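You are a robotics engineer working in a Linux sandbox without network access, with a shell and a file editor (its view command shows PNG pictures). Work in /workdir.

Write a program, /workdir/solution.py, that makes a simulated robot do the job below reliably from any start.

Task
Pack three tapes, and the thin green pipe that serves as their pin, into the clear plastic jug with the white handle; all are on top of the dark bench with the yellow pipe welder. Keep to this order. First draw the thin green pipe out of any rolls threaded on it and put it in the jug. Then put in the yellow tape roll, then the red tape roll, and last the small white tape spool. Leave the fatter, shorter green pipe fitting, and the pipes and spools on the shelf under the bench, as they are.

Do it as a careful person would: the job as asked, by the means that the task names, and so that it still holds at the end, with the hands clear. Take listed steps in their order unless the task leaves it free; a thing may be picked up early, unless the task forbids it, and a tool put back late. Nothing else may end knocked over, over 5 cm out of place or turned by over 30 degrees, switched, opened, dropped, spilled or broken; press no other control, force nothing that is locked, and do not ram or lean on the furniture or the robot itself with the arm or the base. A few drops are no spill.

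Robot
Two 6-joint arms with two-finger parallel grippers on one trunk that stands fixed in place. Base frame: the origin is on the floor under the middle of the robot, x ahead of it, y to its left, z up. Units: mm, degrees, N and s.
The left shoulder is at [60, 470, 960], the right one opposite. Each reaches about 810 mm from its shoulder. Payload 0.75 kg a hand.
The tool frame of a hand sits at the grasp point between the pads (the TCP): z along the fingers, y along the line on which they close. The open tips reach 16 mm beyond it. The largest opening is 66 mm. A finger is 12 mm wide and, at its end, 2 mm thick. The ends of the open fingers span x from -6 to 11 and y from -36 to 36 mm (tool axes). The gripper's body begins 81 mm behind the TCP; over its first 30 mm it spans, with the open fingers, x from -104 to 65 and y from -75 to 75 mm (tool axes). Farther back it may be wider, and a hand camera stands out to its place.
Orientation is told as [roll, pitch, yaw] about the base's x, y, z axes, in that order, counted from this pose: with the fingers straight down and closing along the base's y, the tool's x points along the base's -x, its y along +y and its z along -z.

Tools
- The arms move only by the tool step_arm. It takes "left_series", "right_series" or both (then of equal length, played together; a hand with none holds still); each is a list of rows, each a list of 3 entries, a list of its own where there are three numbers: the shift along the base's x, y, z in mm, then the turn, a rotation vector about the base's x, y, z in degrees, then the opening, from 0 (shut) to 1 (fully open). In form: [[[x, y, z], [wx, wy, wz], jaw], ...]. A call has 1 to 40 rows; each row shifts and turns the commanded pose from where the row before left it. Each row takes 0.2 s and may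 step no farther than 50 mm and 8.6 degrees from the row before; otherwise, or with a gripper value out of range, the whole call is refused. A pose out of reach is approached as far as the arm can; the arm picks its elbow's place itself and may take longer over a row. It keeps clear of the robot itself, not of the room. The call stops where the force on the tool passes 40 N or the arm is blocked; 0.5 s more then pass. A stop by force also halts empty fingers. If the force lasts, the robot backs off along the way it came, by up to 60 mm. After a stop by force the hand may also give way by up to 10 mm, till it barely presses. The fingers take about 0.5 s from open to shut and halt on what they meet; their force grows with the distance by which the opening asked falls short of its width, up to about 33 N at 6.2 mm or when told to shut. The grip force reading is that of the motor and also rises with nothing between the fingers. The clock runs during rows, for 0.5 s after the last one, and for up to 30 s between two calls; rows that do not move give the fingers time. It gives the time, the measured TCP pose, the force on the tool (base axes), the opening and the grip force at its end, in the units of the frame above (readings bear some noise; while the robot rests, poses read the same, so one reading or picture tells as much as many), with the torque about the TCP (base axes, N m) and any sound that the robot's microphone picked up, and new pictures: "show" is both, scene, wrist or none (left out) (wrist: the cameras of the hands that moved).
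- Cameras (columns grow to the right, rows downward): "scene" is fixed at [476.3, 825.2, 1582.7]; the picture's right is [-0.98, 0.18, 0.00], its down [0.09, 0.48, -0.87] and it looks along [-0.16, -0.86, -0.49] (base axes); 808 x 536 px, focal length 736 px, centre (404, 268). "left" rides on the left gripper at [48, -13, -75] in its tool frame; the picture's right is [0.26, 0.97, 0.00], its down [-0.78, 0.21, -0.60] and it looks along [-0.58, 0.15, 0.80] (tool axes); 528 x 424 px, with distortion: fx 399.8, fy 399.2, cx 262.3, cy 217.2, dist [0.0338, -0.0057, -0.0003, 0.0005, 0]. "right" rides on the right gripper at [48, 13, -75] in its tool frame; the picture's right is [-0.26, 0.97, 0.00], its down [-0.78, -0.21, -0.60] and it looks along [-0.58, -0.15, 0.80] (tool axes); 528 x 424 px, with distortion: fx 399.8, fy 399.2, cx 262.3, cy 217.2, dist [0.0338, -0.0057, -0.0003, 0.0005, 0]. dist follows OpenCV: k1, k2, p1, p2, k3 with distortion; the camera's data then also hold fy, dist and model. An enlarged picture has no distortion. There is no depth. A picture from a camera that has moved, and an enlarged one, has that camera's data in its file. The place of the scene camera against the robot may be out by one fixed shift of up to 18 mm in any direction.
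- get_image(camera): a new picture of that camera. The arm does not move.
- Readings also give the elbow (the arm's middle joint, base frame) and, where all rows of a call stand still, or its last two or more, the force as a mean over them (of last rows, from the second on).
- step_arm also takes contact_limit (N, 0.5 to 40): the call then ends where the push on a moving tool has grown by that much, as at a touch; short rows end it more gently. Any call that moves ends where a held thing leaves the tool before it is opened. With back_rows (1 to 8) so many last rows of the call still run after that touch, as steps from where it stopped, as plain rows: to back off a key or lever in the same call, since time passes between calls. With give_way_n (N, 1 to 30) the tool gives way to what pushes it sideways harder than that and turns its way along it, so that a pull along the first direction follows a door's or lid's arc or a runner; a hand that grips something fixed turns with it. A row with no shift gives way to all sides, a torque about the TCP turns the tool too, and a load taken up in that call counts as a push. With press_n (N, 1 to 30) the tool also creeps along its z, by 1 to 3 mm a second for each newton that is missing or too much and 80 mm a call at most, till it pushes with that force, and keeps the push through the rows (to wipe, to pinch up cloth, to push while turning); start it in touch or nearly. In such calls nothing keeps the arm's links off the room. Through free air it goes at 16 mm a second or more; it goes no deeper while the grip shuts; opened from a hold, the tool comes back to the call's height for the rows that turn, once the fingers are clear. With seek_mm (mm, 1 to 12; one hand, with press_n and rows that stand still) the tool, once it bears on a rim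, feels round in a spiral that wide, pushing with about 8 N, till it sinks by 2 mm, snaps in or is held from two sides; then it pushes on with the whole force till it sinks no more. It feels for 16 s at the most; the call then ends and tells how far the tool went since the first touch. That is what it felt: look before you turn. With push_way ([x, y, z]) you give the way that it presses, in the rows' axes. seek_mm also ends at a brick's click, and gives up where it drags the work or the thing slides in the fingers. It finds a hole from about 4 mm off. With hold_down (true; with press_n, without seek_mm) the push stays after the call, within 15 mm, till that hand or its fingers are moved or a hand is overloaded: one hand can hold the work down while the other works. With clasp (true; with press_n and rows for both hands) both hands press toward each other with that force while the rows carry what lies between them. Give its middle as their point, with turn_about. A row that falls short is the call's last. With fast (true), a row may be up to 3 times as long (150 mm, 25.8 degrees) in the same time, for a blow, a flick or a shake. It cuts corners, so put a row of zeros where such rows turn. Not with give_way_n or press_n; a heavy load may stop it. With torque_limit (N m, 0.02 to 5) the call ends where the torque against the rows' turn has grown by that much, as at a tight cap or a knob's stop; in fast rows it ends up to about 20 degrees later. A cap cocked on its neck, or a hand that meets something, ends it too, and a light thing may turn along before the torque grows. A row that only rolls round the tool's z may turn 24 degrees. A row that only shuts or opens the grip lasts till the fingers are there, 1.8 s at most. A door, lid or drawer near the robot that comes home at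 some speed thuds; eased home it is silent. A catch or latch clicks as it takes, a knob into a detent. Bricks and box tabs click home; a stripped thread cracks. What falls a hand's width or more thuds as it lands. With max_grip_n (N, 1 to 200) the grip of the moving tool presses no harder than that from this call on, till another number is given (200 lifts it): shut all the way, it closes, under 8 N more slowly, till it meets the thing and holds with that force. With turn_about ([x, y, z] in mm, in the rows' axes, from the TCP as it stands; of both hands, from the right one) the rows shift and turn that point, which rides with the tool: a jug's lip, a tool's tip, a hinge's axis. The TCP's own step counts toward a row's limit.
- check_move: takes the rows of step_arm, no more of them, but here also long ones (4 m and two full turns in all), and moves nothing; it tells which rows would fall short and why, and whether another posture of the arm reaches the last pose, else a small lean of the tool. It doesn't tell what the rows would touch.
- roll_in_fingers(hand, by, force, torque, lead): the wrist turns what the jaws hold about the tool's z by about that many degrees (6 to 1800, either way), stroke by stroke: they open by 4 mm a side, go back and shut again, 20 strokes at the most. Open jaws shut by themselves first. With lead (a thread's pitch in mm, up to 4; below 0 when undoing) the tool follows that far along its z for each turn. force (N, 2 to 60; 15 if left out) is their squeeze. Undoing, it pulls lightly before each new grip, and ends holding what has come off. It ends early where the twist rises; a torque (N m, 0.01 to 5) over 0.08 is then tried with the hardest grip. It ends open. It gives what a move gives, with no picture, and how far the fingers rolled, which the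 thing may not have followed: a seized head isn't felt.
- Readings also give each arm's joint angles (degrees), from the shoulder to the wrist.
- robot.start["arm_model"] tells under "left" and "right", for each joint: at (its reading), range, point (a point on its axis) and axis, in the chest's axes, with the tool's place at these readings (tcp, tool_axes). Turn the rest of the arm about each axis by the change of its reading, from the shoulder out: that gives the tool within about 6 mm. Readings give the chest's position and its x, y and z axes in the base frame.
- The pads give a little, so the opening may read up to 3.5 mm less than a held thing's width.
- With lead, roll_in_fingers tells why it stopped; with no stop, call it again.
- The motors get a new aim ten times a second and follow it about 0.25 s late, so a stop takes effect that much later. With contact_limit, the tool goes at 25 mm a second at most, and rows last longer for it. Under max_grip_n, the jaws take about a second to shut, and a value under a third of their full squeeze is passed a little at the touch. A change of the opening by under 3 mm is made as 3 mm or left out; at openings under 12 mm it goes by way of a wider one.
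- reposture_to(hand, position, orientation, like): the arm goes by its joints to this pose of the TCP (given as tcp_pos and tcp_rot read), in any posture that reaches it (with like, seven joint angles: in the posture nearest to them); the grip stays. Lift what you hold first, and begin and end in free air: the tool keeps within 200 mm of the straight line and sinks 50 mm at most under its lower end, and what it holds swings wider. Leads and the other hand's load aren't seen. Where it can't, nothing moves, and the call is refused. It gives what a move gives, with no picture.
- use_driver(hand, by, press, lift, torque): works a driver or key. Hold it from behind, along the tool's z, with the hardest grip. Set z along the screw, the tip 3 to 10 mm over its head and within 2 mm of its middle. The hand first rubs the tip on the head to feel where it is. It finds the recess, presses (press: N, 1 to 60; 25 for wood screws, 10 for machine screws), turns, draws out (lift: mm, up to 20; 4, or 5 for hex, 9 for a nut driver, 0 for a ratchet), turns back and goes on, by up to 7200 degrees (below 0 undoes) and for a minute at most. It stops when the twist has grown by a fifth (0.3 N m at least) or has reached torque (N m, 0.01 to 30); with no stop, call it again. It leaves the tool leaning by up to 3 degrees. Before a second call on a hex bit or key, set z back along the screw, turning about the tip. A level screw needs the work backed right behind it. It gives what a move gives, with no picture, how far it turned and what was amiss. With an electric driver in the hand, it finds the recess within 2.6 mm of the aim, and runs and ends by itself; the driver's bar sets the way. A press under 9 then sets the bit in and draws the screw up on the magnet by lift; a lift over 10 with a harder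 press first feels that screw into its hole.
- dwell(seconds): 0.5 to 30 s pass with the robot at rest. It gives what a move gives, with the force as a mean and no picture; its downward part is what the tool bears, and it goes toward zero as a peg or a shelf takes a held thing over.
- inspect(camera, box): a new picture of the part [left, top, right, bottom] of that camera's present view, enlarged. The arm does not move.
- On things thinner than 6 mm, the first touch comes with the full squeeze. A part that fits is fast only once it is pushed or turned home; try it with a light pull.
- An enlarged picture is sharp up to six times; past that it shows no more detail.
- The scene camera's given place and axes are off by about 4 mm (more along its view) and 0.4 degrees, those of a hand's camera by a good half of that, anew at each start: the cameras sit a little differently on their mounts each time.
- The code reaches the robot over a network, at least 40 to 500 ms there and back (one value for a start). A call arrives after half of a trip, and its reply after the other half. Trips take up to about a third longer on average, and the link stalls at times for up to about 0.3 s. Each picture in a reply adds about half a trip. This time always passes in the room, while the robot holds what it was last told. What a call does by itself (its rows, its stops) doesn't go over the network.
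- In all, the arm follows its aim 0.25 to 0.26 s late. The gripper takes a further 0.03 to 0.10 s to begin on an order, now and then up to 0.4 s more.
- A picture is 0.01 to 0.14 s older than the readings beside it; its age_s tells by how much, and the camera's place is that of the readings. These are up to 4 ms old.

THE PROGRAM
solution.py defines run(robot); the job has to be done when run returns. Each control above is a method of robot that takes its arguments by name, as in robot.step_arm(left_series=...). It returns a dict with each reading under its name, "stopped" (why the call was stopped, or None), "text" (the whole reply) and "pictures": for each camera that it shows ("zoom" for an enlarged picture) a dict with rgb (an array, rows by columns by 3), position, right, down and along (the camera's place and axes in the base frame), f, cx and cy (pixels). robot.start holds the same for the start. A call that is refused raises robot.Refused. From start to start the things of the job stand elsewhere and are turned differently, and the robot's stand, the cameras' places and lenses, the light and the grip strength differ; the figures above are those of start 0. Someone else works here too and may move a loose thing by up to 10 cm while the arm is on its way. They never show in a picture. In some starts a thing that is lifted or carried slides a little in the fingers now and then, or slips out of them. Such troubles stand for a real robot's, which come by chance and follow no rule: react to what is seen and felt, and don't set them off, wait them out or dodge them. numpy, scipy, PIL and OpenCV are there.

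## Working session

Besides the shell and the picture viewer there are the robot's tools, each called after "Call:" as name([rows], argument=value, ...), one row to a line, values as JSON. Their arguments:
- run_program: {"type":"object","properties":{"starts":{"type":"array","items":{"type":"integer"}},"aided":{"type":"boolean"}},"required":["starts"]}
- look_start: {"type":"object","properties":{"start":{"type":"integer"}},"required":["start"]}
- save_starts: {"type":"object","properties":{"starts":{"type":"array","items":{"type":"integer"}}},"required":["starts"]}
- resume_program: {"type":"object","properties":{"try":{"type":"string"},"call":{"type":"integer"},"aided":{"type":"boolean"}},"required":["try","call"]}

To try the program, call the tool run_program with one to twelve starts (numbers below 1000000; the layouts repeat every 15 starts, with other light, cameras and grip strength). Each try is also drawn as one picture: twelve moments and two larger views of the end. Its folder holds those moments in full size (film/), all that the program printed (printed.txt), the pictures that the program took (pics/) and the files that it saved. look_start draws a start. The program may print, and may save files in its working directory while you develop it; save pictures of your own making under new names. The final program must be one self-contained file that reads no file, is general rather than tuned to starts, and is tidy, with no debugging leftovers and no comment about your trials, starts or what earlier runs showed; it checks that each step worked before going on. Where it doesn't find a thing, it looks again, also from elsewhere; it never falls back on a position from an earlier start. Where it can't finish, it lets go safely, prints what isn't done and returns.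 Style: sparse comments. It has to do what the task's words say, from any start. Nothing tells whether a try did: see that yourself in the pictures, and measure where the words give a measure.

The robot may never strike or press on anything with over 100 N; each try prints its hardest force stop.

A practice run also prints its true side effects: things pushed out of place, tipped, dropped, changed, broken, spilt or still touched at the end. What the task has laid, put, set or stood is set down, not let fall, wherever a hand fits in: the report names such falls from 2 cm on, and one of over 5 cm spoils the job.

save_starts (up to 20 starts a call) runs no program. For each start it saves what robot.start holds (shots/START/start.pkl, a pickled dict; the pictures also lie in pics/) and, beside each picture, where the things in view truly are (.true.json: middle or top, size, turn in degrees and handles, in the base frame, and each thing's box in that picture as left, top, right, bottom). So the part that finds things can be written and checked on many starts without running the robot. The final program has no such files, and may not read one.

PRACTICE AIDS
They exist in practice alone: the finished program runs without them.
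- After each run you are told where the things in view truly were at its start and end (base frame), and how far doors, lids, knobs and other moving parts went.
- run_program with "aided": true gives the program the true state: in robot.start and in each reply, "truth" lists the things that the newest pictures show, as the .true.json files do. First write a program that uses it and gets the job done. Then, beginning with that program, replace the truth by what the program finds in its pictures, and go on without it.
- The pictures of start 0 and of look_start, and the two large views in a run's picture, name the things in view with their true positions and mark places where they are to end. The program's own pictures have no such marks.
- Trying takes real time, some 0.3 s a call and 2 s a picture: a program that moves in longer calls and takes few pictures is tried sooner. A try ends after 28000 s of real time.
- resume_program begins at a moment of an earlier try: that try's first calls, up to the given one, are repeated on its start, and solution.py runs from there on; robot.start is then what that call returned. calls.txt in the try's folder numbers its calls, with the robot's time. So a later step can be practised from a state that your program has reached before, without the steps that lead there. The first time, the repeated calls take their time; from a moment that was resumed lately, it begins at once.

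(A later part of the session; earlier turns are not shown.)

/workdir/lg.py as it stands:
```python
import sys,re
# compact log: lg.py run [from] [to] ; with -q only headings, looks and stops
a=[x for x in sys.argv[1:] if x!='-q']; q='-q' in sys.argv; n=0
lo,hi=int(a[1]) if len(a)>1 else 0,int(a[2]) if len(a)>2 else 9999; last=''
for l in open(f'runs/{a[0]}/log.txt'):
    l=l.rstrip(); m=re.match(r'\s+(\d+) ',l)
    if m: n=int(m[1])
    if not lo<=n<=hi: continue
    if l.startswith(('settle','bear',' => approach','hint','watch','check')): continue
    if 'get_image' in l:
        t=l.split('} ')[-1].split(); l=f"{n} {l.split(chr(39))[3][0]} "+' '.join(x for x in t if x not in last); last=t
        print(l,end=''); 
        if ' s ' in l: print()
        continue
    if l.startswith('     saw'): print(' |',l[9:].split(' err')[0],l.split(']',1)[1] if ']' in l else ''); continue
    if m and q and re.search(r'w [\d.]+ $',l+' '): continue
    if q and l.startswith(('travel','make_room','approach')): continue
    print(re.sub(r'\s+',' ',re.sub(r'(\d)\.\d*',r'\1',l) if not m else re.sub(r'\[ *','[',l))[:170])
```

```bash
cd /workdir && cat src/d_world.py
```

```text
class Belief:
    """A Kalman filter over the things' poses, the bench's height and the arms' errors. An arm's error is made of
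    the offsets of its joints, a part that drifts with its posture, and the error of its camera's mount."""

    DRIFT = np.repeat([2.5, 0.6], 3)
    ARM = np.r_[1.1, 0.3, 0.3, 2.8, 1.2, 1.9, DRIFT, np.repeat([1.8, 0.3], 3)]

    def __init__(self):
        doubts = {"left": self.ARM, "right": self.ARM, "bench": [30], **{name: np.zeros(6) for name in SHAPES}}
        parts = np.split(np.eye(sum(map(len, doubts.values()))), np.cumsum([len(d) for d in doubts.values()]))
        self.part = dict(zip(doubts, parts))
        self.spread = np.diag(np.concatenate(list(doubts.values())) ** 2.0)
        self.state, self.pose = 860 * self.part["bench"][0], {}

    def blur(self, part, keep, doubt):
        fade = 1 - (1 - keep) * part.sum(0)
        self.state, self.spread = fade * self.state, np.outer(fade, fade) * self.spread + part.T @ np.diag(np.square(doubt)) @ part

    def doubt(self, H):
        return np.sqrt(np.diag(H @ self.spread @ H.T))

    def weight(self, H, information):
        return np.linalg.solve(information @ H @ self.spread @ H.T + np.eye(len(H)), information)

    def surprise(self, H, information, residual):
        return residual @ self.weight(H, information) @ residual

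    def update(self, H, information, residual):
        gain = self.spread @ H.T @ self.weight(H, information)
        change = gain @ residual
        self.state, self.spread = self.state + change, self.spread - gain @ H @ self.spread
        self.spread = (self.spread + self.spread.T) / 2
        for name, (p, R) in self.pose.items():
            shift, turn = np.split(self.part[name] @ change, 2)
            self.pose[name] = p + shift, rotation(turn) @ R


class World:
    """What the robot knows of the bench, and the looking that keeps it up to date."""

    def __init__(self, robot):
        self.robot, self.reply, self.belief = robot, robot.start, Belief()
        self.pose, self.lost, self.resting, self.packed = self.belief.pose, set(SHAPES), set(), []
        self.arms = {side: Arm(self, side) for side in ("left", "right")}
        self.back, self.first_eye, self.home = 0, {}, {}

    @property
    def bench(self):
        return self.belief.part["bench"][0] @ self.belief.state

    def other(self, arm):
        return self.arms["left" if arm.side == "right" else "right"]

    def loose(self):
        """The things that are neither held nor packed."""
        return [name for name in SHAPES if name not in self.packed and not any(name in arm.load for arm in self.arms.values())]

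    def call(self, tool, **options):
        before = {arm: arm.read("joint angles") for arm in self.arms.values()}
        reply = getattr(self.robot, tool)(**options)
        self.reply = {**self.reply, **reply}
        for arm, angles in before.items():
            keep = np.exp(-length(arm.read("joint angles") - angles) / 250)
            self.belief.blur(self.belief.part[arm.side][6:12], keep, np.sqrt(1 - keep ** 2) * Belief.DRIFT)
            arm.error = self.errors(arm, 0) @ self.belief.state
        return reply

    def errors(self, arm, mount):
        """How the hand's error, or with mount that of its camera, follows from the filter's state."""
        return np.hstack([arm.jacobian(), np.eye(6), mount * np.kron(np.eye(2), arm.reading()[1])]) @ self.belief.part[arm.side]

    def place(self, name, pose, mm, degrees):
        self.pose[name] = pose
        self.belief.blur(self.belief.part[name], 0, np.repeat([mm, degrees], 3))
        self.resting.discard(name)

    def touch(self, names, mm, degrees):
        for name in names:
            self.belief.blur(self.belief.part[name], 1, np.repeat([mm, degrees], 3))
            self.resting.discard(name)

    def drop(self, arm):
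        """What has left a hand is to be sought on the bench below it."""
        poses = {name: carried(*arm.pose(), hold) for name, hold in arm.load.items()}
        fall = min(p[2] - SHAPES[name].rest_height(R) for name, (p, R) in poses.items()) - self.bench
        for name, (p, R) in poses.items():
            self.place(name, (p - fall * UP, R), 10, 8)
        self.lost.update(poses)
        arm.load = {}

    def distance_to(self, name):
        p, R = self.pose[name]
        return lambda q: SHAPES[name].distance((q - p) @ R)

    def obstacles(self, arm):
        """Behind the things the bench is taken to be full of tools. The fitting sits on a stand."""
        other = self.other(arm)
        yield "bench", lambda q: q[..., 2] - self.bench - (SHAPES["jug"].height if "jug" in self.lost else 0)
        yield "tools", lambda q: length(np.maximum(q[..., ::2] * [-1, 1] + [self.back, -self.bench - 100], 0))
        yield "arm", lambda q: other.whole_distance(q) - 8
        for name in self.loose():
            if name == "fitting" and name in self.pose:
                yield name, lambda q: cylinder_distance(q - self.pose["fitting"][0] + 88 * UP, 26, -26, 200)
            elif name in self.pose:
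                yield name, self.distance_to(name)

    def middle(self):
        """The point on the bench around which things are sought."""
        return np.r_[self.home["yellow"][:2] + [-15, 200] if "yellow" in self.home else [430, 0], self.bench + 60]

    def spots(self, near):
        """Places along the bench, no nearer to its edge than the stack or the jug was found."""
        x, front = self.home["yellow"][0], self.home["jug"][0] - 12
        return np.stack(grid(np.arange(x, max(min(x, front), x - 45) - 1, -15), self.home["yellow"][1] + np.arange(-60, 370, 20.0), [near[2]]), -1)

    def view(self, arm):
        view = View(self.call("get_image", camera=arm.side)["pictures"][arm.side])
        self.aim(view, arm)
        for sign in (-1, 1):
            view.cover(placed(finger_points(arm.read("gripper_width"), sign, FINGER[:5, 0]), *arm.pose()))
        return view

    def aim(self, view, arm):
        for each in self.arms.values():
            each.error = self.errors(each, 0) @ self.belief.state
        shift, turn = np.split(self.errors(arm, 1) @ self.belief.state, 2)
        view.correct(arm.reading()[0], shift, rotation(turn))

    def screens(self, arm, name):
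        """What may hide parts of a thing from a hand's camera. Whatever a roll lies on hides the pipe as well."""
        for each in self.arms.values():
            self.pose.update({thing: carried(*each.pose(), hold) for thing, hold in each.load.items()})
        solid = [k for k in self.pose if k not in (name, "jug", *self.packed, *self.lost)]
        screens = [self.distance_to(k) for k in solid] + [lambda q: self.other(arm).whole_distance(q) - 3]
        for p, R in (self.pose[k] for k in solid if k in ORDER[1:] and k in self.loose() and name == "pipe"):
            if abs(R[2, 2]) > 0.95:
                screens.append(lambda q, p=p: cylinder_distance(q - p + 30 * UP, 28, -28, 60))
        return screens

    def sensitivity(self, arm, name):
        lever = np.eye(6)
        lever[:3, 3:] = np.radians(np.cross(np.eye(3), self.pose[name][0] - arm.reading()[0])).T
        return self.belief.part[name] - lever @ self.errors(arm, 1)

    def evidence(self, arm, name, sighting):
        p, R = self.pose[name]
        return self.sensitivity(arm, name), sighting.information, np.r_[sighting.p - p, turn_of(sighting.R @ R.T)]

    def track(self, view, arm, name):
        """A sighting where the thing is thought to be, or None, and whether the picture shows that it is not there.
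        A middling match shows neither."""
        shape, (p, R), screens = SHAPES[name], self.pose[name], self.screens(arm, name)
        doubt = self.belief.doubt(self.sensitivity(arm, name))
        spread, best = np.clip(doubt[:3].max(), 8 if name == "jug" else 4, 20), 0
        for start in (view.nearby(shape, p, R, screens, spread), p):
            sighting = view.fit(shape, start, R, screens, np.clip(doubt[3:5].max(), 4, 12))
            best = max(best, sighting.match)
            if (sighting.match > (0.48 if shape.colour == "white" or name in self.lost else 0.4)
                    and self.belief.surprise(*self.evidence(arm, name, sighting)) < 25):
                return sighting if sighting.enough else None, False
        return None, not 0.33 < best < 0.55 and view.in_view(shape, p, R, screens, 2 * spread) > 0.55

    def pin(self, view, screens):
        """The pipe, if it is seen to run through a roll."""
        for name, offset in (("yellow", 10), ("red", 28), ("white", 47)):
            if name in self.loose() and name not in self.lost:
                p, R = self.pose[name]
                for start in (p + offset * R[:, 2], p - offset * R[:, 2]):
                    sighting = view.fit(SHAPES["pipe"], start, R, screens, 3, 9)
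                    floor = sighting.p[2] - SHAPES["pipe"].rest_height(sighting.R) - min(self.bench, p[2] - 45)
                    if sighting.match > 0.48 and sighting.enough and length(np.cross(sighting.p - p, R[:, 2])) < 14 and floor > -12:
                        return sighting

    def search(self, view, name, near, radius, screens=()):
        """The most convincing sighting of a thing on the bench around a point, or in the jug there."""
        shape, found, inside = SHAPES[name], [], radius < SHAPES["jug"].radius
        places = np.stack(grid(*[np.arange(-radius, radius, 4.0)] * 2, [0]), -1)
        places = places[length(places) < radius] + np.r_[near[:2], self.bench]
        framed = (abs(view.project(places) - view.centre) < view.centre + 40 / view.pixel(places)[:, None]).all(1)
        places = places[framed & (unit(view.eye - places)[:, 2] > 0.3) & within_span(places)]
        leeway = 10 + 2 * self.belief.doubt(self.belief.part["bench"])[0]
        for order, (axes, floors) in enumerate(shape.stances() if len(places) else ()):
            floors = [0, 20, 40, 60] if inside else floors
            for p, R in view.guesses(shape, axes, floors, places, 8 if name == "jug" else 3):
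                sighting = view.fit(shape, p, R, screens, 10 if order else 3, 9)
                floor, slack = sighting.p[2] - shape.rest_height(sighting.R) - self.bench, leeway + 15 * view.pixel(p)
                if -slack < floor < max(floors) + 20 * (order > 0) + slack and self.convincing(view, name, sighting, order, inside):
                    found.append((sighting.evidence - 0.06 * order - 0.08 * length((p - near)[:2]) / radius, sighting))
            if any(each.evidence > 0.3 for _, each in found):
                break
        best = max(found, key=lambda pair: pair[0])[1] if found else None
        return self.swivelled(view, best, screens) if best and name == "jug" else best

    def swivelled(self, view, sighting, screens):
        """The handle alone hardly tells how the jug is turned, so other turns about it are tried."""
        jug = SHAPES["jug"]
        turned = rotation(np.array([-21, -14, -7, 7, 14, 21])[:, None] * UP) @ sighting.R
        fits = [view.fit(jug, sighting.p + (sighting.R - R) @ jug.mark, R, screens, 3) for R in turned]
        return max([sighting, *fits], key=lambda each: each.evidence)

    def convincing(self, view, name, sighting, order, inside):
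        """Many bright strips look like the spool's side, and the two green things look like each other."""
        if not within_span(sighting.p):
            return False
        if name == "white" and abs(unit(view.eye - sighting.p) @ sighting.R[:, 2]) < 0.4:
            return False
        twin = {"pipe": "fitting", "fitting": "pipe"}.get(name)
        if twin in self.pose and twin not in self.lost and self.distance_to(twin)(sighting.p) < 20:
            return False
        if name == "jug":
            return sighting.match > 0.48 and sighting.shown > 0.45 and angle_between(sighting.R[:, 2], UP) < 9
        return sighting.match > (0.4 if inside else 0.54) and sighting.shown > (0.6 if order or name == "fitting" else 0.28)

    def rest(self, name):
        """A thing that seems to stand flat on the bench, or on rolls, is taken to do so exactly."""
        (p, R), part = self.pose[name], self.belief.part[name]
        axis = R[:, 2] * np.sign(R[2, 2])
        H, information = np.vstack([part[2] - self.belief.part["bench"], part[3:5]]), np.diag([0.7, 3, 3])
        residuals = [np.r_[self.bench + floor + SHAPES[name].height / 2 - p[2], np.degrees(np.cross(axis, UP))[:2]]
                     for floor in SHAPES[name].floors]
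        likely = [r for r in residuals if self.belief.surprise(H, information, r) < 14]
        if len(likely) == 1 and axis[2] > 0.97 and name != "fitting":
            self.belief.update(H, information, likely[0])
            self.resting.add(name)

    def beneath(self, name):
        p = self.pose[name][0]
        return [k for k in ORDER[1:] if k in self.loose() and k in self.pose and length((self.pose[k][0] - p)[:2]) < 25
                and self.pose[k][0][2] < p[2] - 8]

    def threaded(self):
        """The rolls that the pipe runs through, from the top one down."""
        if "pipe" not in self.pose or "pipe" in self.packed:
            return []
        axis = placed(np.arange(-55, 56, 5)[:, None] * UP, *self.pose["pipe"])
        poses = {name: self.pose[name] for name in ORDER[1:] if name in self.pose}
        names = [name for name, (p, R) in poses.items() if cylinder_distance((axis - p) @ R, 27, -27, 12).min() < 0]
        return sorted(names, key=lambda name: -poses[name][0][2])

    def lose(self, name):
        """What lay under a thing or ran through it is in doubt with it."""
        self.lost.update([name, *self.beneath(name) * (name in ORDER[1:]), *["pipe"] * (name in self.threaded()[:1])])

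    def suppose_beneath(self, name):
        """A roll that lies high is taken to hide those that come later and have not been seen."""
        p, R = self.pose[name]
        for later in ORDER[ORDER.index(name) + 1:]:
            p = p - 18 * UP
            if p[2] > self.bench and later in self.lost and abs(R[2, 2]) > 0.95:
                self.place(later, (p, np.eye(3)), 5, 3)

    def sight(self, view, arm, name, near):
        """Follows a known thing in a picture. Seeks it where it ought to show and does not, or where it is wanted."""
        if name in self.pose:
            sighting, gone = self.track(view, arm, name)
            if sighting:
                return sighting
            if gone and name not in self.lost and name != "fitting":
                self.lose(name)
                near = near or (self.pose[name][0], 135)
        screens = self.screens(arm, name)
        sighting = name == "pipe" and name in self.lost and self.pin(view, screens) or near and self.search(view, name, *near, screens)
        if sighting:
            if name in self.pose and name not in self.lost:
                self.lose(name)
            if name == "jug" and sighting.evidence < 0.36 and length(sighting.p - self.home.get(name, 0)) > 30:
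                self.first_eye[name] = view.eye
            self.place(name, (sighting.p, sighting.R), 40, 15)
        return sighting

    def accept(self, name):
        self.lost.discard(name)
        self.first_eye.pop(name, None)
        self.back = max(self.back, self.pose[name][0][0] + {"jug": 65, "fitting": 0}.get(name, 100))
        if name not in self.resting:
            self.rest(name)
        if name in ORDER[1:]:
            self.suppose_beneath(name)
        if name not in self.home or length(self.home[name] - self.pose[name][0]) < 15:
            self.home[name] = self.pose[name][0]

    def look(self, arm, **wanted):
        """Takes a picture with a hand's camera and returns the things seen. Wanted ones come with a point and a radius."""
        view, seen = self.view(arm), []
        for name in sorted(self.loose(), key=lambda name: name in self.lost):
            sighting = self.sight(view, arm, name, wanted.get(name))
            if sighting:
                self.belief.update(*self.evidence(arm, name, sighting))
                if length(view.eye - self.first_eye.get(name, 0)) > 60:
                    self.accept(name)
                else:
                    self.lost.add(name)
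                self.aim(view, arm)
                seen.append(name)
        for name in arm.load:
            sighting = self.track_held(view, arm, name)
            if sighting.match > 0.5 and sighting.shown > 0.25:
                arm.load[name] = held(*arm.pose(), (sighting.p, sighting.R))
                seen.append(name)
        return seen

    def check(self, arm):
        """Looks, with the other hand if that is aloft, whether something has been moved."""
        before, other = {name: self.pose[name][0] for name in self.loose() if name not in self.lost}, self.other(arm)
        seen = self.look(other if other.aloft() else arm)
        for name, p in before.items():
            if name == "jug" and name in self.lost or name in seen and length(self.pose[name][0] - p) > 16:
                raise Setback(f"the {name} one has been moved")

    def track_held(self, view, arm, name):
        shape, screens = SHAPES[name], self.screens(arm, name)
        p, R = self.pose[name]
        return view.fit(shape, view.nearby(shape, p, R, screens, 4), R, screens, 10)

    def in_jug(self, name):
        p, R = self.pose["jug"]
        offset = (self.pose[name][0] - p) @ R
        return length(offset[:2]) < SHAPES["jug"].radius - 8 and offset[2] < SHAPES["jug"].height / 2 - 20

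    def hint(self, name):
        """Where the scene camera seems to see a thing."""
        view = View(self.call("get_image", camera="scene")["pictures"]["scene"])
        sighting = self.search(view, name, self.middle(), 420)
        return sighting.p if sighting else None
```

```bash
cd /workdir && cat src/e_arm.py src/f_plan.py
```

```text
def crowding(gap):
    return np.where(gap > 4, over(gap, 28, -10) + over(gap, 14, -3), np.inf)


class Arm:
    """Geometry and motion of one arm. Poses are true ones, as far as the pictures have told them."""

    UPPER, FORE, HAND, REACH = 305.9, 300.0, 199.7, 592.0
    # The lead in degrees that a command needs before each joint moves, and its stiffness in N mm a degree.
    STICTION, STIFFNESS = np.array([0.15, 1.0, 0.6, 0, 0, 0]), 5000.0

    def __init__(self, world, side):
        sign = 1 if side == "left" else -1
        self.world, self.side, self.shoulder = world, side, np.array([60.0, 470 * sign, 960])
        self.boxes = np.sort(HAND * [1, -sign, 1], axis=1)
        self.body = np.vstack([box_points(box, step) for box, step in zip(self.boxes, (15, 15, 24, 28, 36))])
        self.jaw, self.load, self.slack, self.error = self.read("gripper_width"), {}, np.zeros(6), np.zeros(6)
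        self.pressing = None

    def read(self, key):
        return np.array(self.world.reply[f"{self.side}_{key}"], float)

    def reading(self):
        return self.read("tcp_pos"), Rotation.from_euler("xyz", self.read("tcp_rot"), degrees=True).as_matrix() @ FINGERS_DOWN

    def corrected(self, p, R):
        return p + self.error[:3], rotation(self.error[3:]) @ R

    def pose(self):
        return self.corrected(*self.reading())

    def aloft(self):
        return self.pose()[0][2] > self.world.bench + 170

    def angles(self, p, R):
        """Waist, shoulder, elbow, forearm roll, wrist bend and hand roll for poses."""
        R = rotation(-self.error[3:]) @ R
        wrist = p - self.error[:3] - self.HAND * R[..., 2] - self.shoulder
        elbow = np.arccos(np.clip((dot(wrist, wrist) - self.UPPER ** 2 - self.FORE ** 2) / (2 * self.UPPER * self.FORE), -1, 1))
        lean = angle_between(wrist, UP) - np.degrees(np.arctan2(np.sin(elbow), self.UPPER / self.FORE + np.cos(elbow)))
        waist, elbow = heading_of(wrist), np.degrees(elbow)
        M = np.swapaxes(euler(waist, lean + elbow, 0), -1, -2) @ R
        return np.stack([waist, lean, elbow, heading_of(M[..., 2]), angle_between(M[..., 2], UP), heading_of(M[..., 2, :] * [-1, 1, 1])], -1)

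    def chain(self, q):
        """The elbow, the wrist, and the pose that would be read at joint angles."""
        waist, lean, bend, *hand = np.moveaxis(q, -1, 0)
        elbow = self.shoulder + self.UPPER * euler(waist, lean, 0)[..., 2]
        fore = euler(waist, lean + bend, 0)
        wrist, R = elbow + self.FORE * fore[..., 2], fore @ euler(*hand)
        return elbow, wrist, wrist + self.HAND * R[..., 2], R

    def jacobian(self):
        """The shift and turn of the tool for a degree of each joint."""
        p, R = self.chain(self.angles(*self.pose()) + np.eye(7, 6, -1) / 10)[2:]
        return 10 * np.hstack([p[1:] - p[0], turn_of(R[1:] @ R[0].T)]).T

    def points(self, opening):
        """The load and the fingertips, then the rest of the hand, in tool axes."""
        fingers = [np.vstack([finger_points(opening, sign, heights, 3) for sign in (-1, 1)])
                   for heights in ([16, 6, -6, -20], [-33, -45, -55, -68])]
        load = [placed(SHAPES[name].points, *pose) for name, pose in self.load.items()]
        return np.vstack(load + fingers[:1]), np.vstack([fingers[1], self.body])

    def distance(self, points, p, R, opening):
        """From points to this hand at a pose."""
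        q = (points - p) @ R
        gaps = [length(q - np.clip(q, *box)) for box in self.boxes]
        q[..., 1] = abs(q[..., 1]) - opening / 2
        return np.min(gaps + [length(q - np.clip(q, *box)) for box in FINGER_BOXES], 0)

    def whole_distance(self, points, pose=None):
        pose = pose or self.pose()
        elbow, wrist = self.chain(self.angles(*pose))[:2]
        along = np.clip((points - wrist) @ (elbow - wrist) / self.FORE ** 2, 0, 1)
        return np.minimum(self.distance(points, *pose, self.jaw), length(points - wrist - along[..., None] * (elbow - wrist)) - 40)

    def strain(self, p, R):
        """Grows toward the ends of the joints and toward a straight elbow or wrist."""
        q = self.angles(p, R)
        lean, elbow, roll, bend, twist = q[:, 1], q[:, 2], abs(q[:, 3]), q[:, 4], abs(q[:, 5])
        cost = over(elbow, 52, -20) + over(lean, 66, 8) + over(bend, 28, -10) + over(bend, 105, 10) + (roll ** 2 + twist ** 2) / 100 ** 2
        able = (elbow > 25) & (elbow < 140) & (lean < 75) & (bend > 13) & (bend < 121) & (roll < 155) & (twist < 155)
        return np.where(able, cost, np.inf)

    def clearance(self, p, R, opening, brush=(), ignore=()):
        """The least gap at each pose. Fingertips and load may brush what is named in brush."""
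        tips, rest = self.points(opening)
        elbow, wrist = self.chain(self.angles(p, R))[:2]
        forearm = wrist[:, None] + np.linspace(0, 1, 9)[:, None] * (elbow - wrist)[:, None]
        points = np.concatenate([placed(np.vstack([tips, rest]), p, R), forearm], 1)
        thickness = np.r_[np.zeros(len(tips) + len(rest)), np.full(9, 32)]
        gap = np.full(len(p), 60.0)
        for name, distance in self.world.obstacles(self):
            if name not in ignore:
                first = len(tips) if name in brush else 0
                gap = np.minimum(gap, (distance(points[:, first:]) - thickness[first:]).min(1))
        return gap

    def rate(self, p, R, opening, brush=(), ignore=()):
        """The cost of each pose; infinite where it is out of reach or too close to something."""
        cost = self.strain(p, R)
        able = np.flatnonzero(np.isfinite(cost))
        for k in range(0, len(able), 200):
            part = able[k:k + 200]
            cost[part] += crowding(self.clearance(p[part], R[part], opening, brush, ignore))
        return cost

    def within_reach(self, p, R):
        """Leans the hand outward where the wrist would be too far from the shoulder."""
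        span, way = length(p - self.shoulder), unit(p - self.shoulder)
        cosine = (span ** 2 + self.HAND ** 2 - self.REACH ** 2) / (2 * span * self.HAND)
        excess = np.maximum(angle_between(R[..., 2], way) - np.degrees(np.arccos(np.clip(cosine, -1, 1))), 0)
        return rotation(excess[..., None] * unit(np.cross(R[..., 2], way))) @ R

    def line(self, start, end, stride):
        """Joint angles along a straight line of the TCP."""
        (p0, R0), (p1, R1) = start, end
        turn = turn_of(R1 @ R0.T)
        s = np.linspace(0, 1, int(max(length(p1 - p0) / stride, length(turn) / 5)) + 2)[1:, None]
        p = p0 + s * (p1 - p0)
        return self.angles(p, self.within_reach(p, rotation(s * turn) @ R0))

    def sweep(self, a, b, brush):
        """An even move of the joints, with its gaps and a cost that grows with length and closeness."""
        steps = np.hypot(length(np.diff(self.chain(np.linspace(a, b, 9))[2], axis=0)).sum() / 22, abs(b - a).max() / 9)
        q = np.linspace(a, b, int(steps) + 2)[1:]
        gap = self.clearance(*self.corrected(*self.chain(q)[2:]), self.jaw, brush)
        return q, gap, steps * (1 + over(gap, 50, -7).mean())

    def route(self, p, R, brush=()):
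        """The best of the ways that leave the start, cross and come in to the goal."""
        ends, sides = (self.pose(), (p, R)), []
        least_gap = min(10, *(self.clearance(at[None], axes[None], self.jaw, brush)[0] for at, axes in ends)) - 3
        for order, (at, axes) in zip((1, -1), ends):
            up, back = grid([0, 40, 90, 150, 210], [0, 60, 130])
            stops = at + up[:, None] * UP + back[:, None] * unit((axes[:, 0] - axes[:, 2]) * [1, 1, 0])
            leaning = self.within_reach(stops, np.tile(axes, (len(stops), 1, 1)))
            able = (self.strain(stops, leaning) < 9) & (stops[:, 2] < self.world.bench + 360)
            able[0] = True
            q = self.angles(stops[able], leaning[able])
            sides.append([(stop, self.sweep(*[q[0], stop][::order], brush)) for stop in q])
        best, least = None, np.inf
        for (a, first), (b, last) in sorted(itertools.product(*sides), key=lambda pair: pair[0][1][2] + pair[1][1][2]):
            if first[2] + last[2] + abs(b - a).max() / 9 < least:
                legs = [first, self.sweep(a, b, brush), last]
                cost = sum(leg[2] for leg in legs)
                if cost < least and min(leg[1].min() for leg in legs) > least_gap:
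                    best, least = [leg for leg in legs if leg[2] > 0.1], cost
        if best is None:
            raise Setback(f"the {self.side} hand has no free way")
        return [np.concatenate([leg[k] for leg in best]) for k in (0, 1)] if best else ([], [])

    def rows(self, q):
        """Rows from the present joint angles through others, with a lead where a joint turns round."""
        q = np.vstack([self.angles(*self.pose()), q])
        slack, anchor = [self.slack], q[0]
        for now in q[1:]:
            moved = abs(now - anchor) > 0.15
            slack.append(np.where(moved, np.sign(now - anchor) * self.STICTION, slack[-1]))
            anchor = np.where(moved, now, anchor)
        self.slack = slack[-1]
        p, R = self.chain(q + slack)[2:]
        return [row for step in zip(np.diff(p, axis=0), turn_of(R[1:] @ R[:-1].transpose(0, 2, 1))) for row in self.split(*step)]

    def split(self, shift=(0, 0, 0), turn=(0, 0, 0), count=1):
        count = max(count, int(max(length(shift) / 45, length(turn) / 8)) + 1)
        return [[[float(v) / count for v in shift], [float(v) / count for v in turn], float(np.clip(self.jaw / 66, 0, 1))]] * count

    def bear(self, force, anchor):
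        """Adds a force on what the hand touches, and takes back its sideways force and its drift from an anchor."""
        (now, axes), (levers, hinges) = self.pose(), np.split(self.jacobian().T, 2, 1)
        torque = np.degrees(levers @ force)
        slack = np.where(abs(torque) > 100 * length(force), np.sign(torque) * self.STICTION, self.slack)
        torque += np.degrees(levers @ (0.25 * self.read("wrist_force") * [1, 1, 0])) * bool(self.pressing)
        lead = torque / self.STIFFNESS + slack - self.slack
        step = np.array([lead @ levers + 0.6 * (anchor[0] - now) * [1, 1, 0], lead @ hinges + 0.4 * turn_of(anchor[1] @ axes.T)])
        steps, before, start = self.pressing or (0, self.slack, self.reading()[0])
        self.pressing, self.slack = (steps + step, before, start), slack
        self.send(self.split(*step, 2))

    def relax(self):
        """Takes back the force that bear has built up, as far as the hand has not followed it."""
        if self.pressing:
            (shift, turn), self.slack, start = self.pressing
            self.pressing = None
            self.send(self.split(self.reading()[0] - start - shift, -turn, 3))

    def send(self, rows):
        for k in range(0, len(rows), 40):
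            stopped = self.world.call("step_arm", **{self.side + "_series": rows[k:k + 40]})["stopped"]
            for arm in self.world.arms.values() if stopped else ():
                arm.slack, arm.pressing = np.zeros(6), None
            if self.load and (self.read("gripper_width") < 6 or "left the tool" in str(stopped)):
                self.world.drop(self)
                raise Setback(f"the {self.side} hand lost what it held")
            if stopped:
                raise Stop(stopped)

    def glide(self, p, R, stride=10):
        self.send(self.rows(self.line(self.pose(), (p, R), stride)))

    def settle(self, p, R, tolerance=2.5, tries=4):
        """The joints are soft and stick, so what is left over is commanded again."""
        for _ in range(tries):
            now, axes = self.pose()
            if length(p - now) < tolerance and length(turn_of(R @ axes.T)) < 3:
                break
            self.glide(p, R)

    def travel(self, p, R, brush=(), jaw=None):
        """Goes in long calls through free air, and in short ones that correct each other close to things.
        Below the jug's rim it looks between them whether all still stands where it did."""
        self.jaw = jaw or self.jaw
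        way, gap = self.route(p, R, brush)
        done, last = 0, self.angles(*self.pose())
        height = self.chain(np.vstack([last, *way]))[2][:, 2] - self.world.bench
        wary = (height[1:] < SHAPES["jug"].height + 25) & (np.diff(height) < 5) & (not self.load)
        while done < len(way):
            count = 1
            while (done + count < len(way) and count < (max(gap[done:done + count + 1].min(), 0) / 17) ** 2.5
                   and not (wary[done + count] and (count > 4 or not wary[done]))):
                count += 1
            if wary[done] and len(way) - done > 2:
                self.world.check(self)
            part = way[done:done + count]
            self.send(self.rows(part + np.linspace(1, 0, count + 1)[1:, None] * (self.angles(*self.pose()) - last)))
            done, last = done + count, part[-1]
        self.settle(p, R, 6, 2)

    def shift(self, way, tolerance=8):
        p, R = self.pose()
        self.settle(p + way, self.within_reach(p + way, R), tolerance, 2)

    def withdraw(self):
        """Leaves whatever the hand is among, by the freest way up or back."""
        p, R = self.pose()
        ways = unit(np.array([[0.2], [0.7], [2], [20]]) * UP - R[:, 2])
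        at = (p + np.arange(15, 76, 15)[:, None, None] * ways).reshape(-1, 3)
        gaps = self.clearance(at, np.tile(R, (len(at), 1, 1)), self.jaw).reshape(-1, len(ways))
        self.shift(60 * ways[np.minimum(gaps, 15).sum(0).argmax()], 15)

    def grip(self, opening):
        self.jaw = opening
        self.send(self.split(count=2))
class Poses:
    """Hand poses to choose from, with the opening they need and a cost for their own kind."""

    def __init__(self, p, R, opening, cost):
        self.p, self.R, self.opening, self.cost = p, R, opening, cost

    def rated(self, arm, brush, ignore=()):
        return self.cost + arm.rate(self.p, self.R, self.opening, brush, ignore)

    def rated_at(self, shifts, arm):
        """The costs if the thing stood elsewhere and the other arm were out of the way."""
        p, R = (shifts[:, None] + self.p).reshape(-1, 3), np.tile(self.R, (len(shifts), 1, 1))
        return self.cost + arm.rate(p, R, self.opening, ("bench",), ORDER + ("arm",)).reshape(len(shifts), -1)


def upward(R):
    """Axes for a ring whose z points up rather than down and whose x runs downhill."""
    z = R[:, 2] * (1 if R[2, 2] >= 0 else -1)
    x = unit(np.cross(np.cross(UP, z), z)) if z[2] < 0.9999 else np.array([1.0, 0, 0])
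    return np.stack([x, np.cross(z, x), z], -1)


def grasps(world, name):
    """The pipe is taken across near an end, a roll by its wall, the spool across, and either by its faces when on edge."""
    shape, (centre, axes) = SHAPES[name], world.pose[name]
    axes = upward(axes)
    middle, headings = (shape.radius + shape.hole) / 2, np.arange(0, 360, 15)
    if name == "pipe":
        lying = axes[2, 2] < 0.8
        heading, tilt, end, spin = grid(headings, [25, 35, 45, 60, 75, 90] if lying else [15, 25, 35, 45, 55, 65],
                                        [-1, 1] if lying else [1], [0, 180] if lying else [0])
        R = hand_axes(heading, np.where(end > 0, tilt, 180 - tilt), spin)
        at, opening, cost = end[:, None] * (shape.height / 2 - 13) * UP, 38, ((tilt - 42) / 24) ** 2
    elif axes[2, 2] < 0.6:
        heading, spin = grid(headings, [-90, 90])
        R = hand_axes(heading, 90, spin)
        at, opening, cost = -(middle - 4) * level(heading), shape.height + 26, 0 * heading
    elif shape.radius > 29:
        heading, tilt, side = grid(headings, [0, 10, 20, 30, 40], [-1, 1])
        R = hand_axes(heading, tilt)
        at, opening, cost = side[:, None] * middle * R[:, :, 1] + (shape.height / 2 - 6.5) * UP, 38, over(tilt, 15, 14)
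    else:
        heading, tilt = grid(headings, [0, 10, 20, 30, 40, 50])
        R = hand_axes(heading, tilt)
        at, opening, cost = np.zeros((len(R), 3)) + UP, 66, over(tilt, 15, 20)
    p, R = centre + (at - R @ [3.3, 0, 9]) @ axes.T, axes @ R
    tips = np.vstack([finger_points(opening, sign, [16]) for sign in (-1, 1)])
    low = np.maximum(world.bench + 2 - placed(tips, p, R)[..., 2].min(1), 0)
    for roll in set(ORDER[1:]) - world.lost if name == "pipe" else ():
        cost = cost + over(world.distance_to(roll)(p + R @ [3.3, 0, 9]), 22, -3)
    cost = cost + over(low, 1, 2) + over(angle_between(R[:, :, 2], -UP), 50, 12)
    return Poses(p + low[:, None] * UP, R, opening, np.where(low < 7, cost, np.inf))


def forks(world):
    """The open fingertips lie on the top roll, one on either side of the pipe."""
    name = world.threaded()[0]
    heading, tilt = grid(np.arange(0, 360, 7.5), [58, 66, 74])
    R = hand_axes(heading, tilt)
    top = world.pose[name][0] + SHAPES[name].height / 2 * UP
    top[:2] = (2 * top[:2] + world.pose["pipe"][0][:2]) / 3
    return Poses(top - R @ [9, 0, 13], R, 46, over(tilt, 66, -14))


def teamwork(puller, holder, shifts, fork=None):
    """The cost of each fork pose together with each grasp of the pipe, for each shift of the stack."""
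    world, pull = puller.world, grasps(puller.world, "pipe")
    if fork:
        holding = np.zeros((1, 1))
    else:
        fork = forks(world)
        ready = Poses(fork.p + 40 * unit(0.3 * UP - fork.R[:, :, 2]), fork.R, fork.opening, 0)
        holding = fork.rated_at(shifts, holder) + ready.rated_at(shifts, holder) / 2
    pulling = pull.rated_at(shifts, puller) + pull.rated_at(shifts + 50 * UP, puller) / 2
    pulling += over(length(world.pose["pipe"][0] + shifts - puller.shoulder), 600, 80)[:, None]
    able = np.flatnonzero(np.isfinite(pulling).any(0))
    tips, rest = puller.points(pull.opening)
    points, grace = placed(np.vstack([tips, rest]), pull.p[able], pull.R[able]), np.r_[[14] * len(tips), [-4] * len(rest)]
    together = np.full((len(fork.p), len(pull.p)), np.inf)
    for k in np.flatnonzero(np.isfinite(holding).any(0) & (len(able) > 0)):
        gaps = [holder.distance(points + lift * UP, fork.p[k], fork.R[k], fork.opening) + grace for lift in (0, 45, 90)]
        together[k, able] = crowding(np.min(gaps, (0, 2)))
    return holding[:, :, None] + pulling[:, None] + together


def landings(world, name, hold, axes, places, costs):
    """Hand poses that stand a held thing on the bench at one of some places, with its axes as given but for a turn."""
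    place, angle = grid(np.arange(len(places)), np.arange(-180, 180, 7.5))
    R = rotation(angle[:, None] * UP) @ axes @ hold[1].T
    centre = places[place] * [1, 1, 0] + (world.bench + SHAPES[name].rest_height(axes)) * UP
    return Poses(centre - R @ hold[0], R, 20, costs[place] + (angle / 120) ** 2)


def erect(hold, axes):
    """Axes that stand the pipe on the end away from the hand."""
    top = axes[:, 2] * -np.sign(hold[0] @ hold[1][:, 2])
    return rotation(unit(np.cross(top, UP)) * angle_between(top, UP)) @ axes


def release(arm, name, hold, opening):
    """The pose that lets a held thing farthest down into the jug, and its cost. The pipe goes in aslant, so that
    it does not stay standing and catch a roll."""
    jug, shape = SHAPES["jug"], SHAPES[name]
    foot = arm.world.pose["jug"][0] - jug.height / 2 * UP
    heading, tilt, spin = grid(heading_of(foot - arm.shoulder) + np.arange(-40, 41, 20), np.arange(0, 81, 5),
                               np.arange(-75, 76, 25) if name == "pipe" else [0])
    R = hand_axes(heading, tilt, spin)
    R = R[np.isfinite(arm.strain(np.tile(foot + 120 * UP - 25 * unit(foot - arm.shoulder), (len(R), 1)), R))]
    offsets = np.stack(grid(*[np.arange(-24, 25, 6.0)] * 2, [0]), -1)
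    offsets = offsets[length(offsets) < 25]
    hand = np.vstack([finger_points(opening, sign, np.arange(16, -74, -8.0), 3) for sign in (-1, 1)] + [arm.body[arm.body[:, 2] > -135]])
    best = np.inf, None, None
    for axes in R:
        thing, parts = placed(shape.points, *hold) @ axes.T, hand @ axes.T
        p = offsets - axes @ hold[0] * [1, 1, 0]
        needs = [jug.lowest(length((p[:, None] + q)[..., :2]), margin) - q[:, 2] for q, margin in ((thing, 7), (parts, 9))]
        p[:, 2] = np.hstack(needs).max(1)
        inside = length((p[:, None] + thing)[..., :2]).max(1) < jug.radius - jug.wall - 9
        cost = (p[:, 2] + thing[:, 2].min() - jug.floor) / 25 + arm.strain(foot + p, np.tile(axes, (len(p), 1, 1)))
        if name == "pipe":
            axis = upward(axes @ hold[1])[:, 2]
            base, way = (offsets - shape.height / 2 * axis)[:, :2], unit(axis[:2])
            run = np.sqrt(np.maximum((base @ way) ** 2 + jug.foot ** 2 - dot(base, base), 0)) - base @ way
            cost += over(run, 82, -8) + over(angle_between(axis, UP), 30, -5)
        cost = np.where(inside, cost + over(length(offsets), 0, 40), np.inf)
        if cost.min() < best[0]:
            best = cost.min(), foot + p[cost.argmin()], axes
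    return best


def lookouts(arm, target, turn):
    """Poses from which the hand's camera sees a point between its open fingers."""
    swing, slope, away = grid(np.arange(-75, 76, 15), [15, 25, 35, 45, 55], [310, 370, 430, 500])
    heading = heading_of(target - arm.shoulder) + swing
    R = hand_axes(heading, slope - 31)
    ray = np.sin(np.radians(slope))[:, None] * level(heading) - np.cos(np.radians(slope))[:, None] * UP
    p = target - away[:, None] * ray - R @ [48, 0, -75]
    cost = ((swing - turn) / 25) ** 2 + ((slope - 42) / 15) ** 2 + ((away - 370) / 60) ** 2
    return Poses(p, R, 66, cost + over(p[:, 2], arm.world.bench + 280, 20) + over(p[:, 2], arm.world.bench + 200, -25))


def path_into_jug(arm, name, hold, opening):
    """The pose over the jug's rim and the one at which a held thing is let go."""
    _, p, R = release(arm, name, hold, opening)
    if p is None:
        raise Setback(f"the {arm.side} hand cannot reach into the jug")
    tips = np.vstack([placed(SHAPES[name].points, *hold), arm.points(opening)[0]])
    lowest = tips[(tips @ R[2]).argmin()]
    lift = max(arm.world.bench + SHAPES["jug"].height + 25 - (p + R @ lowest)[2], 0) * UP
    axes = arm.within_reach(p + lift, R)
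    return (p + lift + (R - axes) @ lowest, axes), (p, R)
```

```bash
cd /workdir && python sm.py 016
```

```text
start44 find yellow@0 find jug@3 move_stack@7 
    [47] check the jug one has been moved find jug@50 find yellow@58 find pipe@61 pull4 p+ R y+ R r+ R w? cpu 44 calls 210
start47 find yellow@0 find jug@3 pull5 p+ R y+ R r+OUT find jug@128 find red@129 R w+ cpu 27 calls 163
start49 find yellow@0 find jug@3 move_stack@9 
    [29] set_down the right hand finds no pose that is free and within reach 
    [30] travel the right hand has no free way 
    [31] travel the right hand has no free way 
    [32] travel the right hand has no free way 
    [33] travel the right hand has no free way 
    [34] travel the right hand has no free way 
    [35] travel the right hand has no free way 
    [36] travel the right hand has no free way 
    [37] travel the right hand has no free way 
    [38] travel the right hand has no free way 
    [39] travel the right hand has no free way 
    [40] travel the right hand has no free way cpu 22 calls 40
start50 find yellow@0 find jug@3 move_stack@9 
    [33] check the jug one has been moved find jug@33 find yellow@38 find pipe@40 pull7 p+ R y+ R r+ R w+ cpu 46 calls 189
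start55 find yellow@0 find jug@3 pull5 p+ L y+ L r+ L w+ cpu 29 calls 158
start58 find yellow@0 find jug@3 move_stack@6 pull4 p+ L y+ L r+ L w? cpu 43 calls 188
```

```bash
cd /workdir && python lg.py 016_start49 -q | cut -c1-220 | head -120; cat z_dev.py
```

```text
find yellow
1 s P438,-190,915/0 J437,-55,935/0 T440,-190,904/0 T440,-190,885/0 W438,-190,868/0
 => hint [ 443 -186 922]
3 r  | y429,-191,900/1* p430,-190,911/0 r429,-191,883/0* w427,-190,865/0* lost fj b856 
pack pipe
find jug
4 s 
 => hint [439 -70 958]
7 r  | y430,-191,900/0* p431,-189,909/0 r429,-191,883/0* j429,-76,931/1* lost fj b855 
9 r  | y431,-191,901/0 p431,-189,911/0 r431,-191,883/0 w428,-191,866/0* j429,-75,931/0 lost f b856 
team
 => team (left inf)
better_places inf
 => better_places ([[416 169 911]].. [10 10 10 10 10 10 10 11])
move_stack [[416 169 911]].. [10 10 10 10 10 10 10 11]
pick right pipe <lambda>
14 l  | j431,-77,931/0 y433,-192,900/0 p432,-192,911/0 lost f b856 
15 r  | j432,-77,931/0 y434,-191,901/0 p433,-191,911/0 lost f b856 
18 r  | y434,-191,900/0 p433,-191,911/0 lost f b856 
set_down right [[416 169 911]].. [10 10 10 10 10 10 10 11]
23 r P437,-190,931/0 T439,-191,920/0 T439,-191,901/0 W437,-191,884/0 | p433,-190,927/0* y434,-191,916/0 lost f b856  p[28.2  0.  45. ]/35 y[34.2 -1.2 53.4]/35 r[46.  -2.1 66.6]/35 w[57.2 -0.5 78.7]/35
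29 r P420,109,931/1 T417,102,920/1 T421,110,901/1 W419,109,884/1 | p415,111,926/2* y411,100,916/1 lost f b856  p[26.8  1.  47.3]/33 y[42.3  2.1 48.3]/36 r[46.  -2.1 66.6]/35 w[57.2 -0.5 78.7]/35
SETBACK in set_down the right hand finds no pose that is free and within reach
SETBACK in move_stack the right hand finds no pose that is free and within reach
recover True
set_down right [[419 108 866]].. [0 0 0 0 0 0 0 0 0 0 3 3 3 3 3 3]
30 r T417,102,921/1 | p415,111,927/4* y411,100,917/1 lost f b856  p[26.   0.8 47.6]/32 y[42.   1.9 48.3]/36 r[46.  -2.1 66.6]/35 w[57.2 -0.5 78.7]/35
SETBACK in travel the right hand has no free way
SETBACK in set_down the right hand has no free way
recover True
set_down right [[419 108 866]].. [0 0 0 0 0 0 0 0 0 0 3 3 3 3 3 3]
31 r T421,110,902/1 | p415,112,927/4* y411,100,917/1 lost f b856  p[25.6  0.7 47.6]/31 y[41.8  1.8 48.4]/36 r[46.  -2.1 66.6]/35 w[57.2 -0.5 78.7]/35
SETBACK in travel the right hand has no free way
SETBACK in set_down the right hand has no free way
recover True
set_down right [[419 108 866]].. [0 0 0 0 0 0 0 0 0 0 3 3 3 3 3 3]
32 r T418,102,921/1 W420,109,884/1 | p416,112,927/5* y411,100,917/1 lost f b856  p[25.3  0.4 47.5]/30 y[41.6  1.6 48.3]/36 r[46.  -2.1 66.6]/35 w[57.2 -0.5 78.7]/35
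SETBACK in travel the right hand has no free way
SETBACK in set_down the right hand has no free way
recover True
set_down right [[419 108 866]].. [0 0 0 0 0 0 0 0 0 0 3 3 3 3 3 3]
33 r  | p416,112,927/6* y412,100,917/1 lost f b856  p[25.  -0.1 47.4]/30 y[41.4  1.1 48.2]/36 r[46.  -2.1 66.6]/35 w[57.2 -0.5 78.7]/35
SETBACK in travel the right hand has no free way
SETBACK in set_down the right hand has no free way
recover True
set_down right [[419 108 866]].. [0 0 0 0 0 0 0 0 0 0 3 3 3 3 3 3]
34 r T422,110,902/1 | p417,112,927/6* y412,100,917/1 lost f b856  p[24.7 -0.3 47.6]/29 y[41.4  1.  48.3]/36 r[46.  -2.1 66.6]/35 w[57.2 -0.5 78.7]/35
SETBACK in travel the right hand has no free way
SETBACK in set_down the right hand has no free way
recover True
set_down right [[419 108 866]].. [0 0 0 0 0 0 0 0 0 0 3 3 3 3 3 3]
35 r P421,109,931/1 | p417,112,928/6* y412,100,917/1 lost f b856  p[25.  -0.3 47.2]/29 y[41.3  0.8 48.4]/36 r[46.  -2.1 66.6]/35 w[57.2 -0.5 78.7]/35
SETBACK in travel the right hand has no free way
SETBACK in set_down the right hand has no free way
recover True
set_down right [[419 108 866]].. [0 0 0 0 0 0 0 0 0 0 3 3 3 3 3 3]
36 r  | p417,112,927/6* y412,100,917/1 lost f b856  p[24.5 -0.5 47.9]/29 y[41.3  0.8 48.6]/36 r[46.  -2.1 66.6]/35 w[57.2 -0.5 78.7]/35
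SETBACK in travel the right hand has no free way
SETBACK in set_down the right hand has no free way
recover True
set_down right [[419 108 866]].. [0 0 0 0 0 0 0 0 0 0 3 3 3 3 3 3]
37 r T418,102,920/1 T422,110,901/1 | p417,112,927/6* y412,100,917/1 lost f b856  p[25.  -0.5 47.6]/30 y[41.4  0.7 48.5]/36 r[46.  -2.1 66.6]/35 w[57.2 -0.5 78.7]/35
SETBACK in travel the right hand has no free way
SETBACK in set_down the right hand has no free way
recover True
set_down right [[419 108 866]].. [0 0 0 0 0 0 0 0 0 0 3 3 3 3 3 3]
38 r  | p417,112,927/6* y412,100,917/1 lost f b856  p[24.9 -0.4 47.9]/30 y[41.3  0.8 48.9]/36 r[46.  -2.1 66.6]/35 w[57.2 -0.5 78.7]/35
SETBACK in travel the right hand has no free way
SETBACK in set_down the right hand has no free way
recover True
set_down right [[419 108 866]].. [0 0 0 0 0 0 0 0 0 0 3 3 3 3 3 3]
39 r  | p417,112,927/5* y412,100,916/1 lost f b856  p[25.3 -0.5 47.6]/30 y[41.3  0.7 49. ]/36 r[46.  -2.1 66.6]/35 w[57.2 -0.5 78.7]/35
SETBACK in travel the right hand has no free way
SETBACK in set_down the right hand has no free way
recover False
set_down right [[419 108 866]].. [0 0 0 0 0 0 0 0 0 0 3 3 3 3 3 3]
40 r  | p417,112,927/5* y412,100,916/1 lost f b856  p[25.5 -0.5 48.1]/31 y[41.6  0.8 48.9]/36 r[46.  -2.1 66.6]/35 w[57.2 -0.5 78.7]/35
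SETBACK in travel the right hand has no free way
SETBACK in set_down the right hand has no free way
cpu 22 calls 40


import pickle as _pk, time as _tm, traceback as _tb
_LOG = open("log.txt", "w")
_CALLS = []; _LOOKS = {}
np.set_printoptions(precision=1, suppress=True, linewidth=200)
def log(*a):
    print(*a, file=_LOG, flush=True)
def _short(rep):
    out = []
    for t in rep.get("truth", []):
        k = {"short water pipe": "P", "plastic jug": "J", "insulating tape": "T", "thread tape": "W"}.get(t["name"])
        if k: out.append("%s%d,%d,%d/%d" % (k, *t["centre"], t.get("tilt", 0)))
    return " ".join(out)
_call = World.call
def _logged_call(self, tool, **o):
    rep = _call(self, tool, **o)
    keep = {k: v for k, v in rep.items() if k != "pictures"}
    keep["pictures"] = {c: {k: v for k, v in p.items() if k != "rgb"} for c, p in rep.get("pictures", {}).items()}
    _CALLS.append((tool, o, keep, dict(self.pose), {s: dict(a.load) for s, a in self.arms.items()}))
    n = len(_CALLS)
    if tool == "step_arm":
        for s in ("left", "right"):
            if s + "_series" in o:
                rows = o[s + "_series"]
                log("   ", n, s[0], rep["time_s"], len(rows), np.sum([r[0] for r in rows], 0), "->", np.array(rep[s + "_tcp_pos"]), np.array(rep[s + "_tcp_rot"]), "F", np.array(rep[s + "_wrist_force"]).round(), "w", rep[s + "_gripper_width"], rep["stopped"] or "", *[l[:200] for l in rep["text"].split("\n") if "out of reach" in l])
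    else:
        log("   ", n, tool, o, _short(rep))
    return rep
World.call = _logged_call
def _fmt(x):
    if isinstance(x, Arm): return x.side
    if isinstance(x, np.ndarray) and x.shape == (3, 3): return "R(%d,%d)" % (heading_of(x[:, 2] - 0.05 * x[:, 0]), angle_between(x[:, 2], -UP))
    if isinstance(x, np.ndarray) and x.ndim == 2: return str(x[:1]) + ".."
    if isinstance(x, (tuple, list)): return "(" + " ".join(_fmt(y) for y in x) + ")"
    if callable(x): return x.__name__
    return str(x)
def _wrap(cls, name, result=False):
    f = getattr(cls, name, None)
    if f is None: return
    def g(self, *a, **k):
        log(name, *([self.side] if cls is Arm else []), *[_fmt(x) for x in a], *[f"{x}={_fmt(y)}" for x, y in k.items()])
        try:
            r = f(self, *a, **k)
        except Setback as e:
            log("SETBACK in", name, e); raise
        if result: log(" =>", name, _fmt(r))
        return r
    setattr(cls, name, g)
for _n in ("watch", "pick", "move_stack", "draw_pipe", "put_in_jug", "let_go", "find", "pack", "recover", "set_down", "pull"): _wrap(Job, _n)
for _n in ("approach", "team", "better_places", "packer", "in_jug"): _wrap(Job, _n, True)
for _n in ("travel", "settle", "bear", "withdraw"): _wrap(Arm, _n)
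pass
_wrap(World, "check"); _wrap(Job, "make_room"); _wrap(Job, "confirm", True); _wrap(World, "hint", True)
_look, _fit = World.look, View.fit
def _logged_look(self, arm, **w):
    state = _pk.loads(_pk.dumps((self.belief.state, self.belief.spread, self.pose, self.lost, self.resting, self.packed, self.back, w, {s: (a.load, a.jaw, a.error) for s, a in self.arms.items()})))
    _LOOKS[len(_CALLS) + 1] = state
    seen = _look(self, arm, **w)
    tilt = lambda R: angle_between(R[:, 2] * np.sign(R[2, 2]), UP)
    log("     saw", *["%s%d,%d,%d/%d%s" % (n[0], *self.pose[n][0], tilt(self.pose[n][1]), "" if n in self.resting else "*") for n in seen], "lost", "".join(sorted(n[0] for n in self.lost)), "b%.0f" % self.bench, "err", arm.error, *["%s%s/%d" % (n[0], h[0], angle_between(h[1][:, 2] * np.sign(h[1][2, 2]), UP)) for n, h in arm.load.items()])
    return seen
World.look = _logged_look
_run = run
def run(robot):
    t0 = _tm.process_time()
    s = robot.start
    _CALLS.append(None); _CALLS.pop()
    try:
        _run(robot)
    except Exception:
        log(_tb.format_exc()); print(_tb.format_exc()[-300:])
    finally:
        keep = {k: v for k, v in s.items() if k != "pictures"}
        keep["pictures"] = {c: {k: v for k, v in p.items() if k != "rgb"} for c, p in s.get("pictures", {}).items()}
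        _pk.dump([("start", {}, keep, {}, {})] + _CALLS, open("calls.pkl", "wb"))
        _pk.dump(_LOOKS, open("looks.pkl", "wb"))
        log("cpu", round(_tm.process_time() - t0), "calls", len(_CALLS))
```

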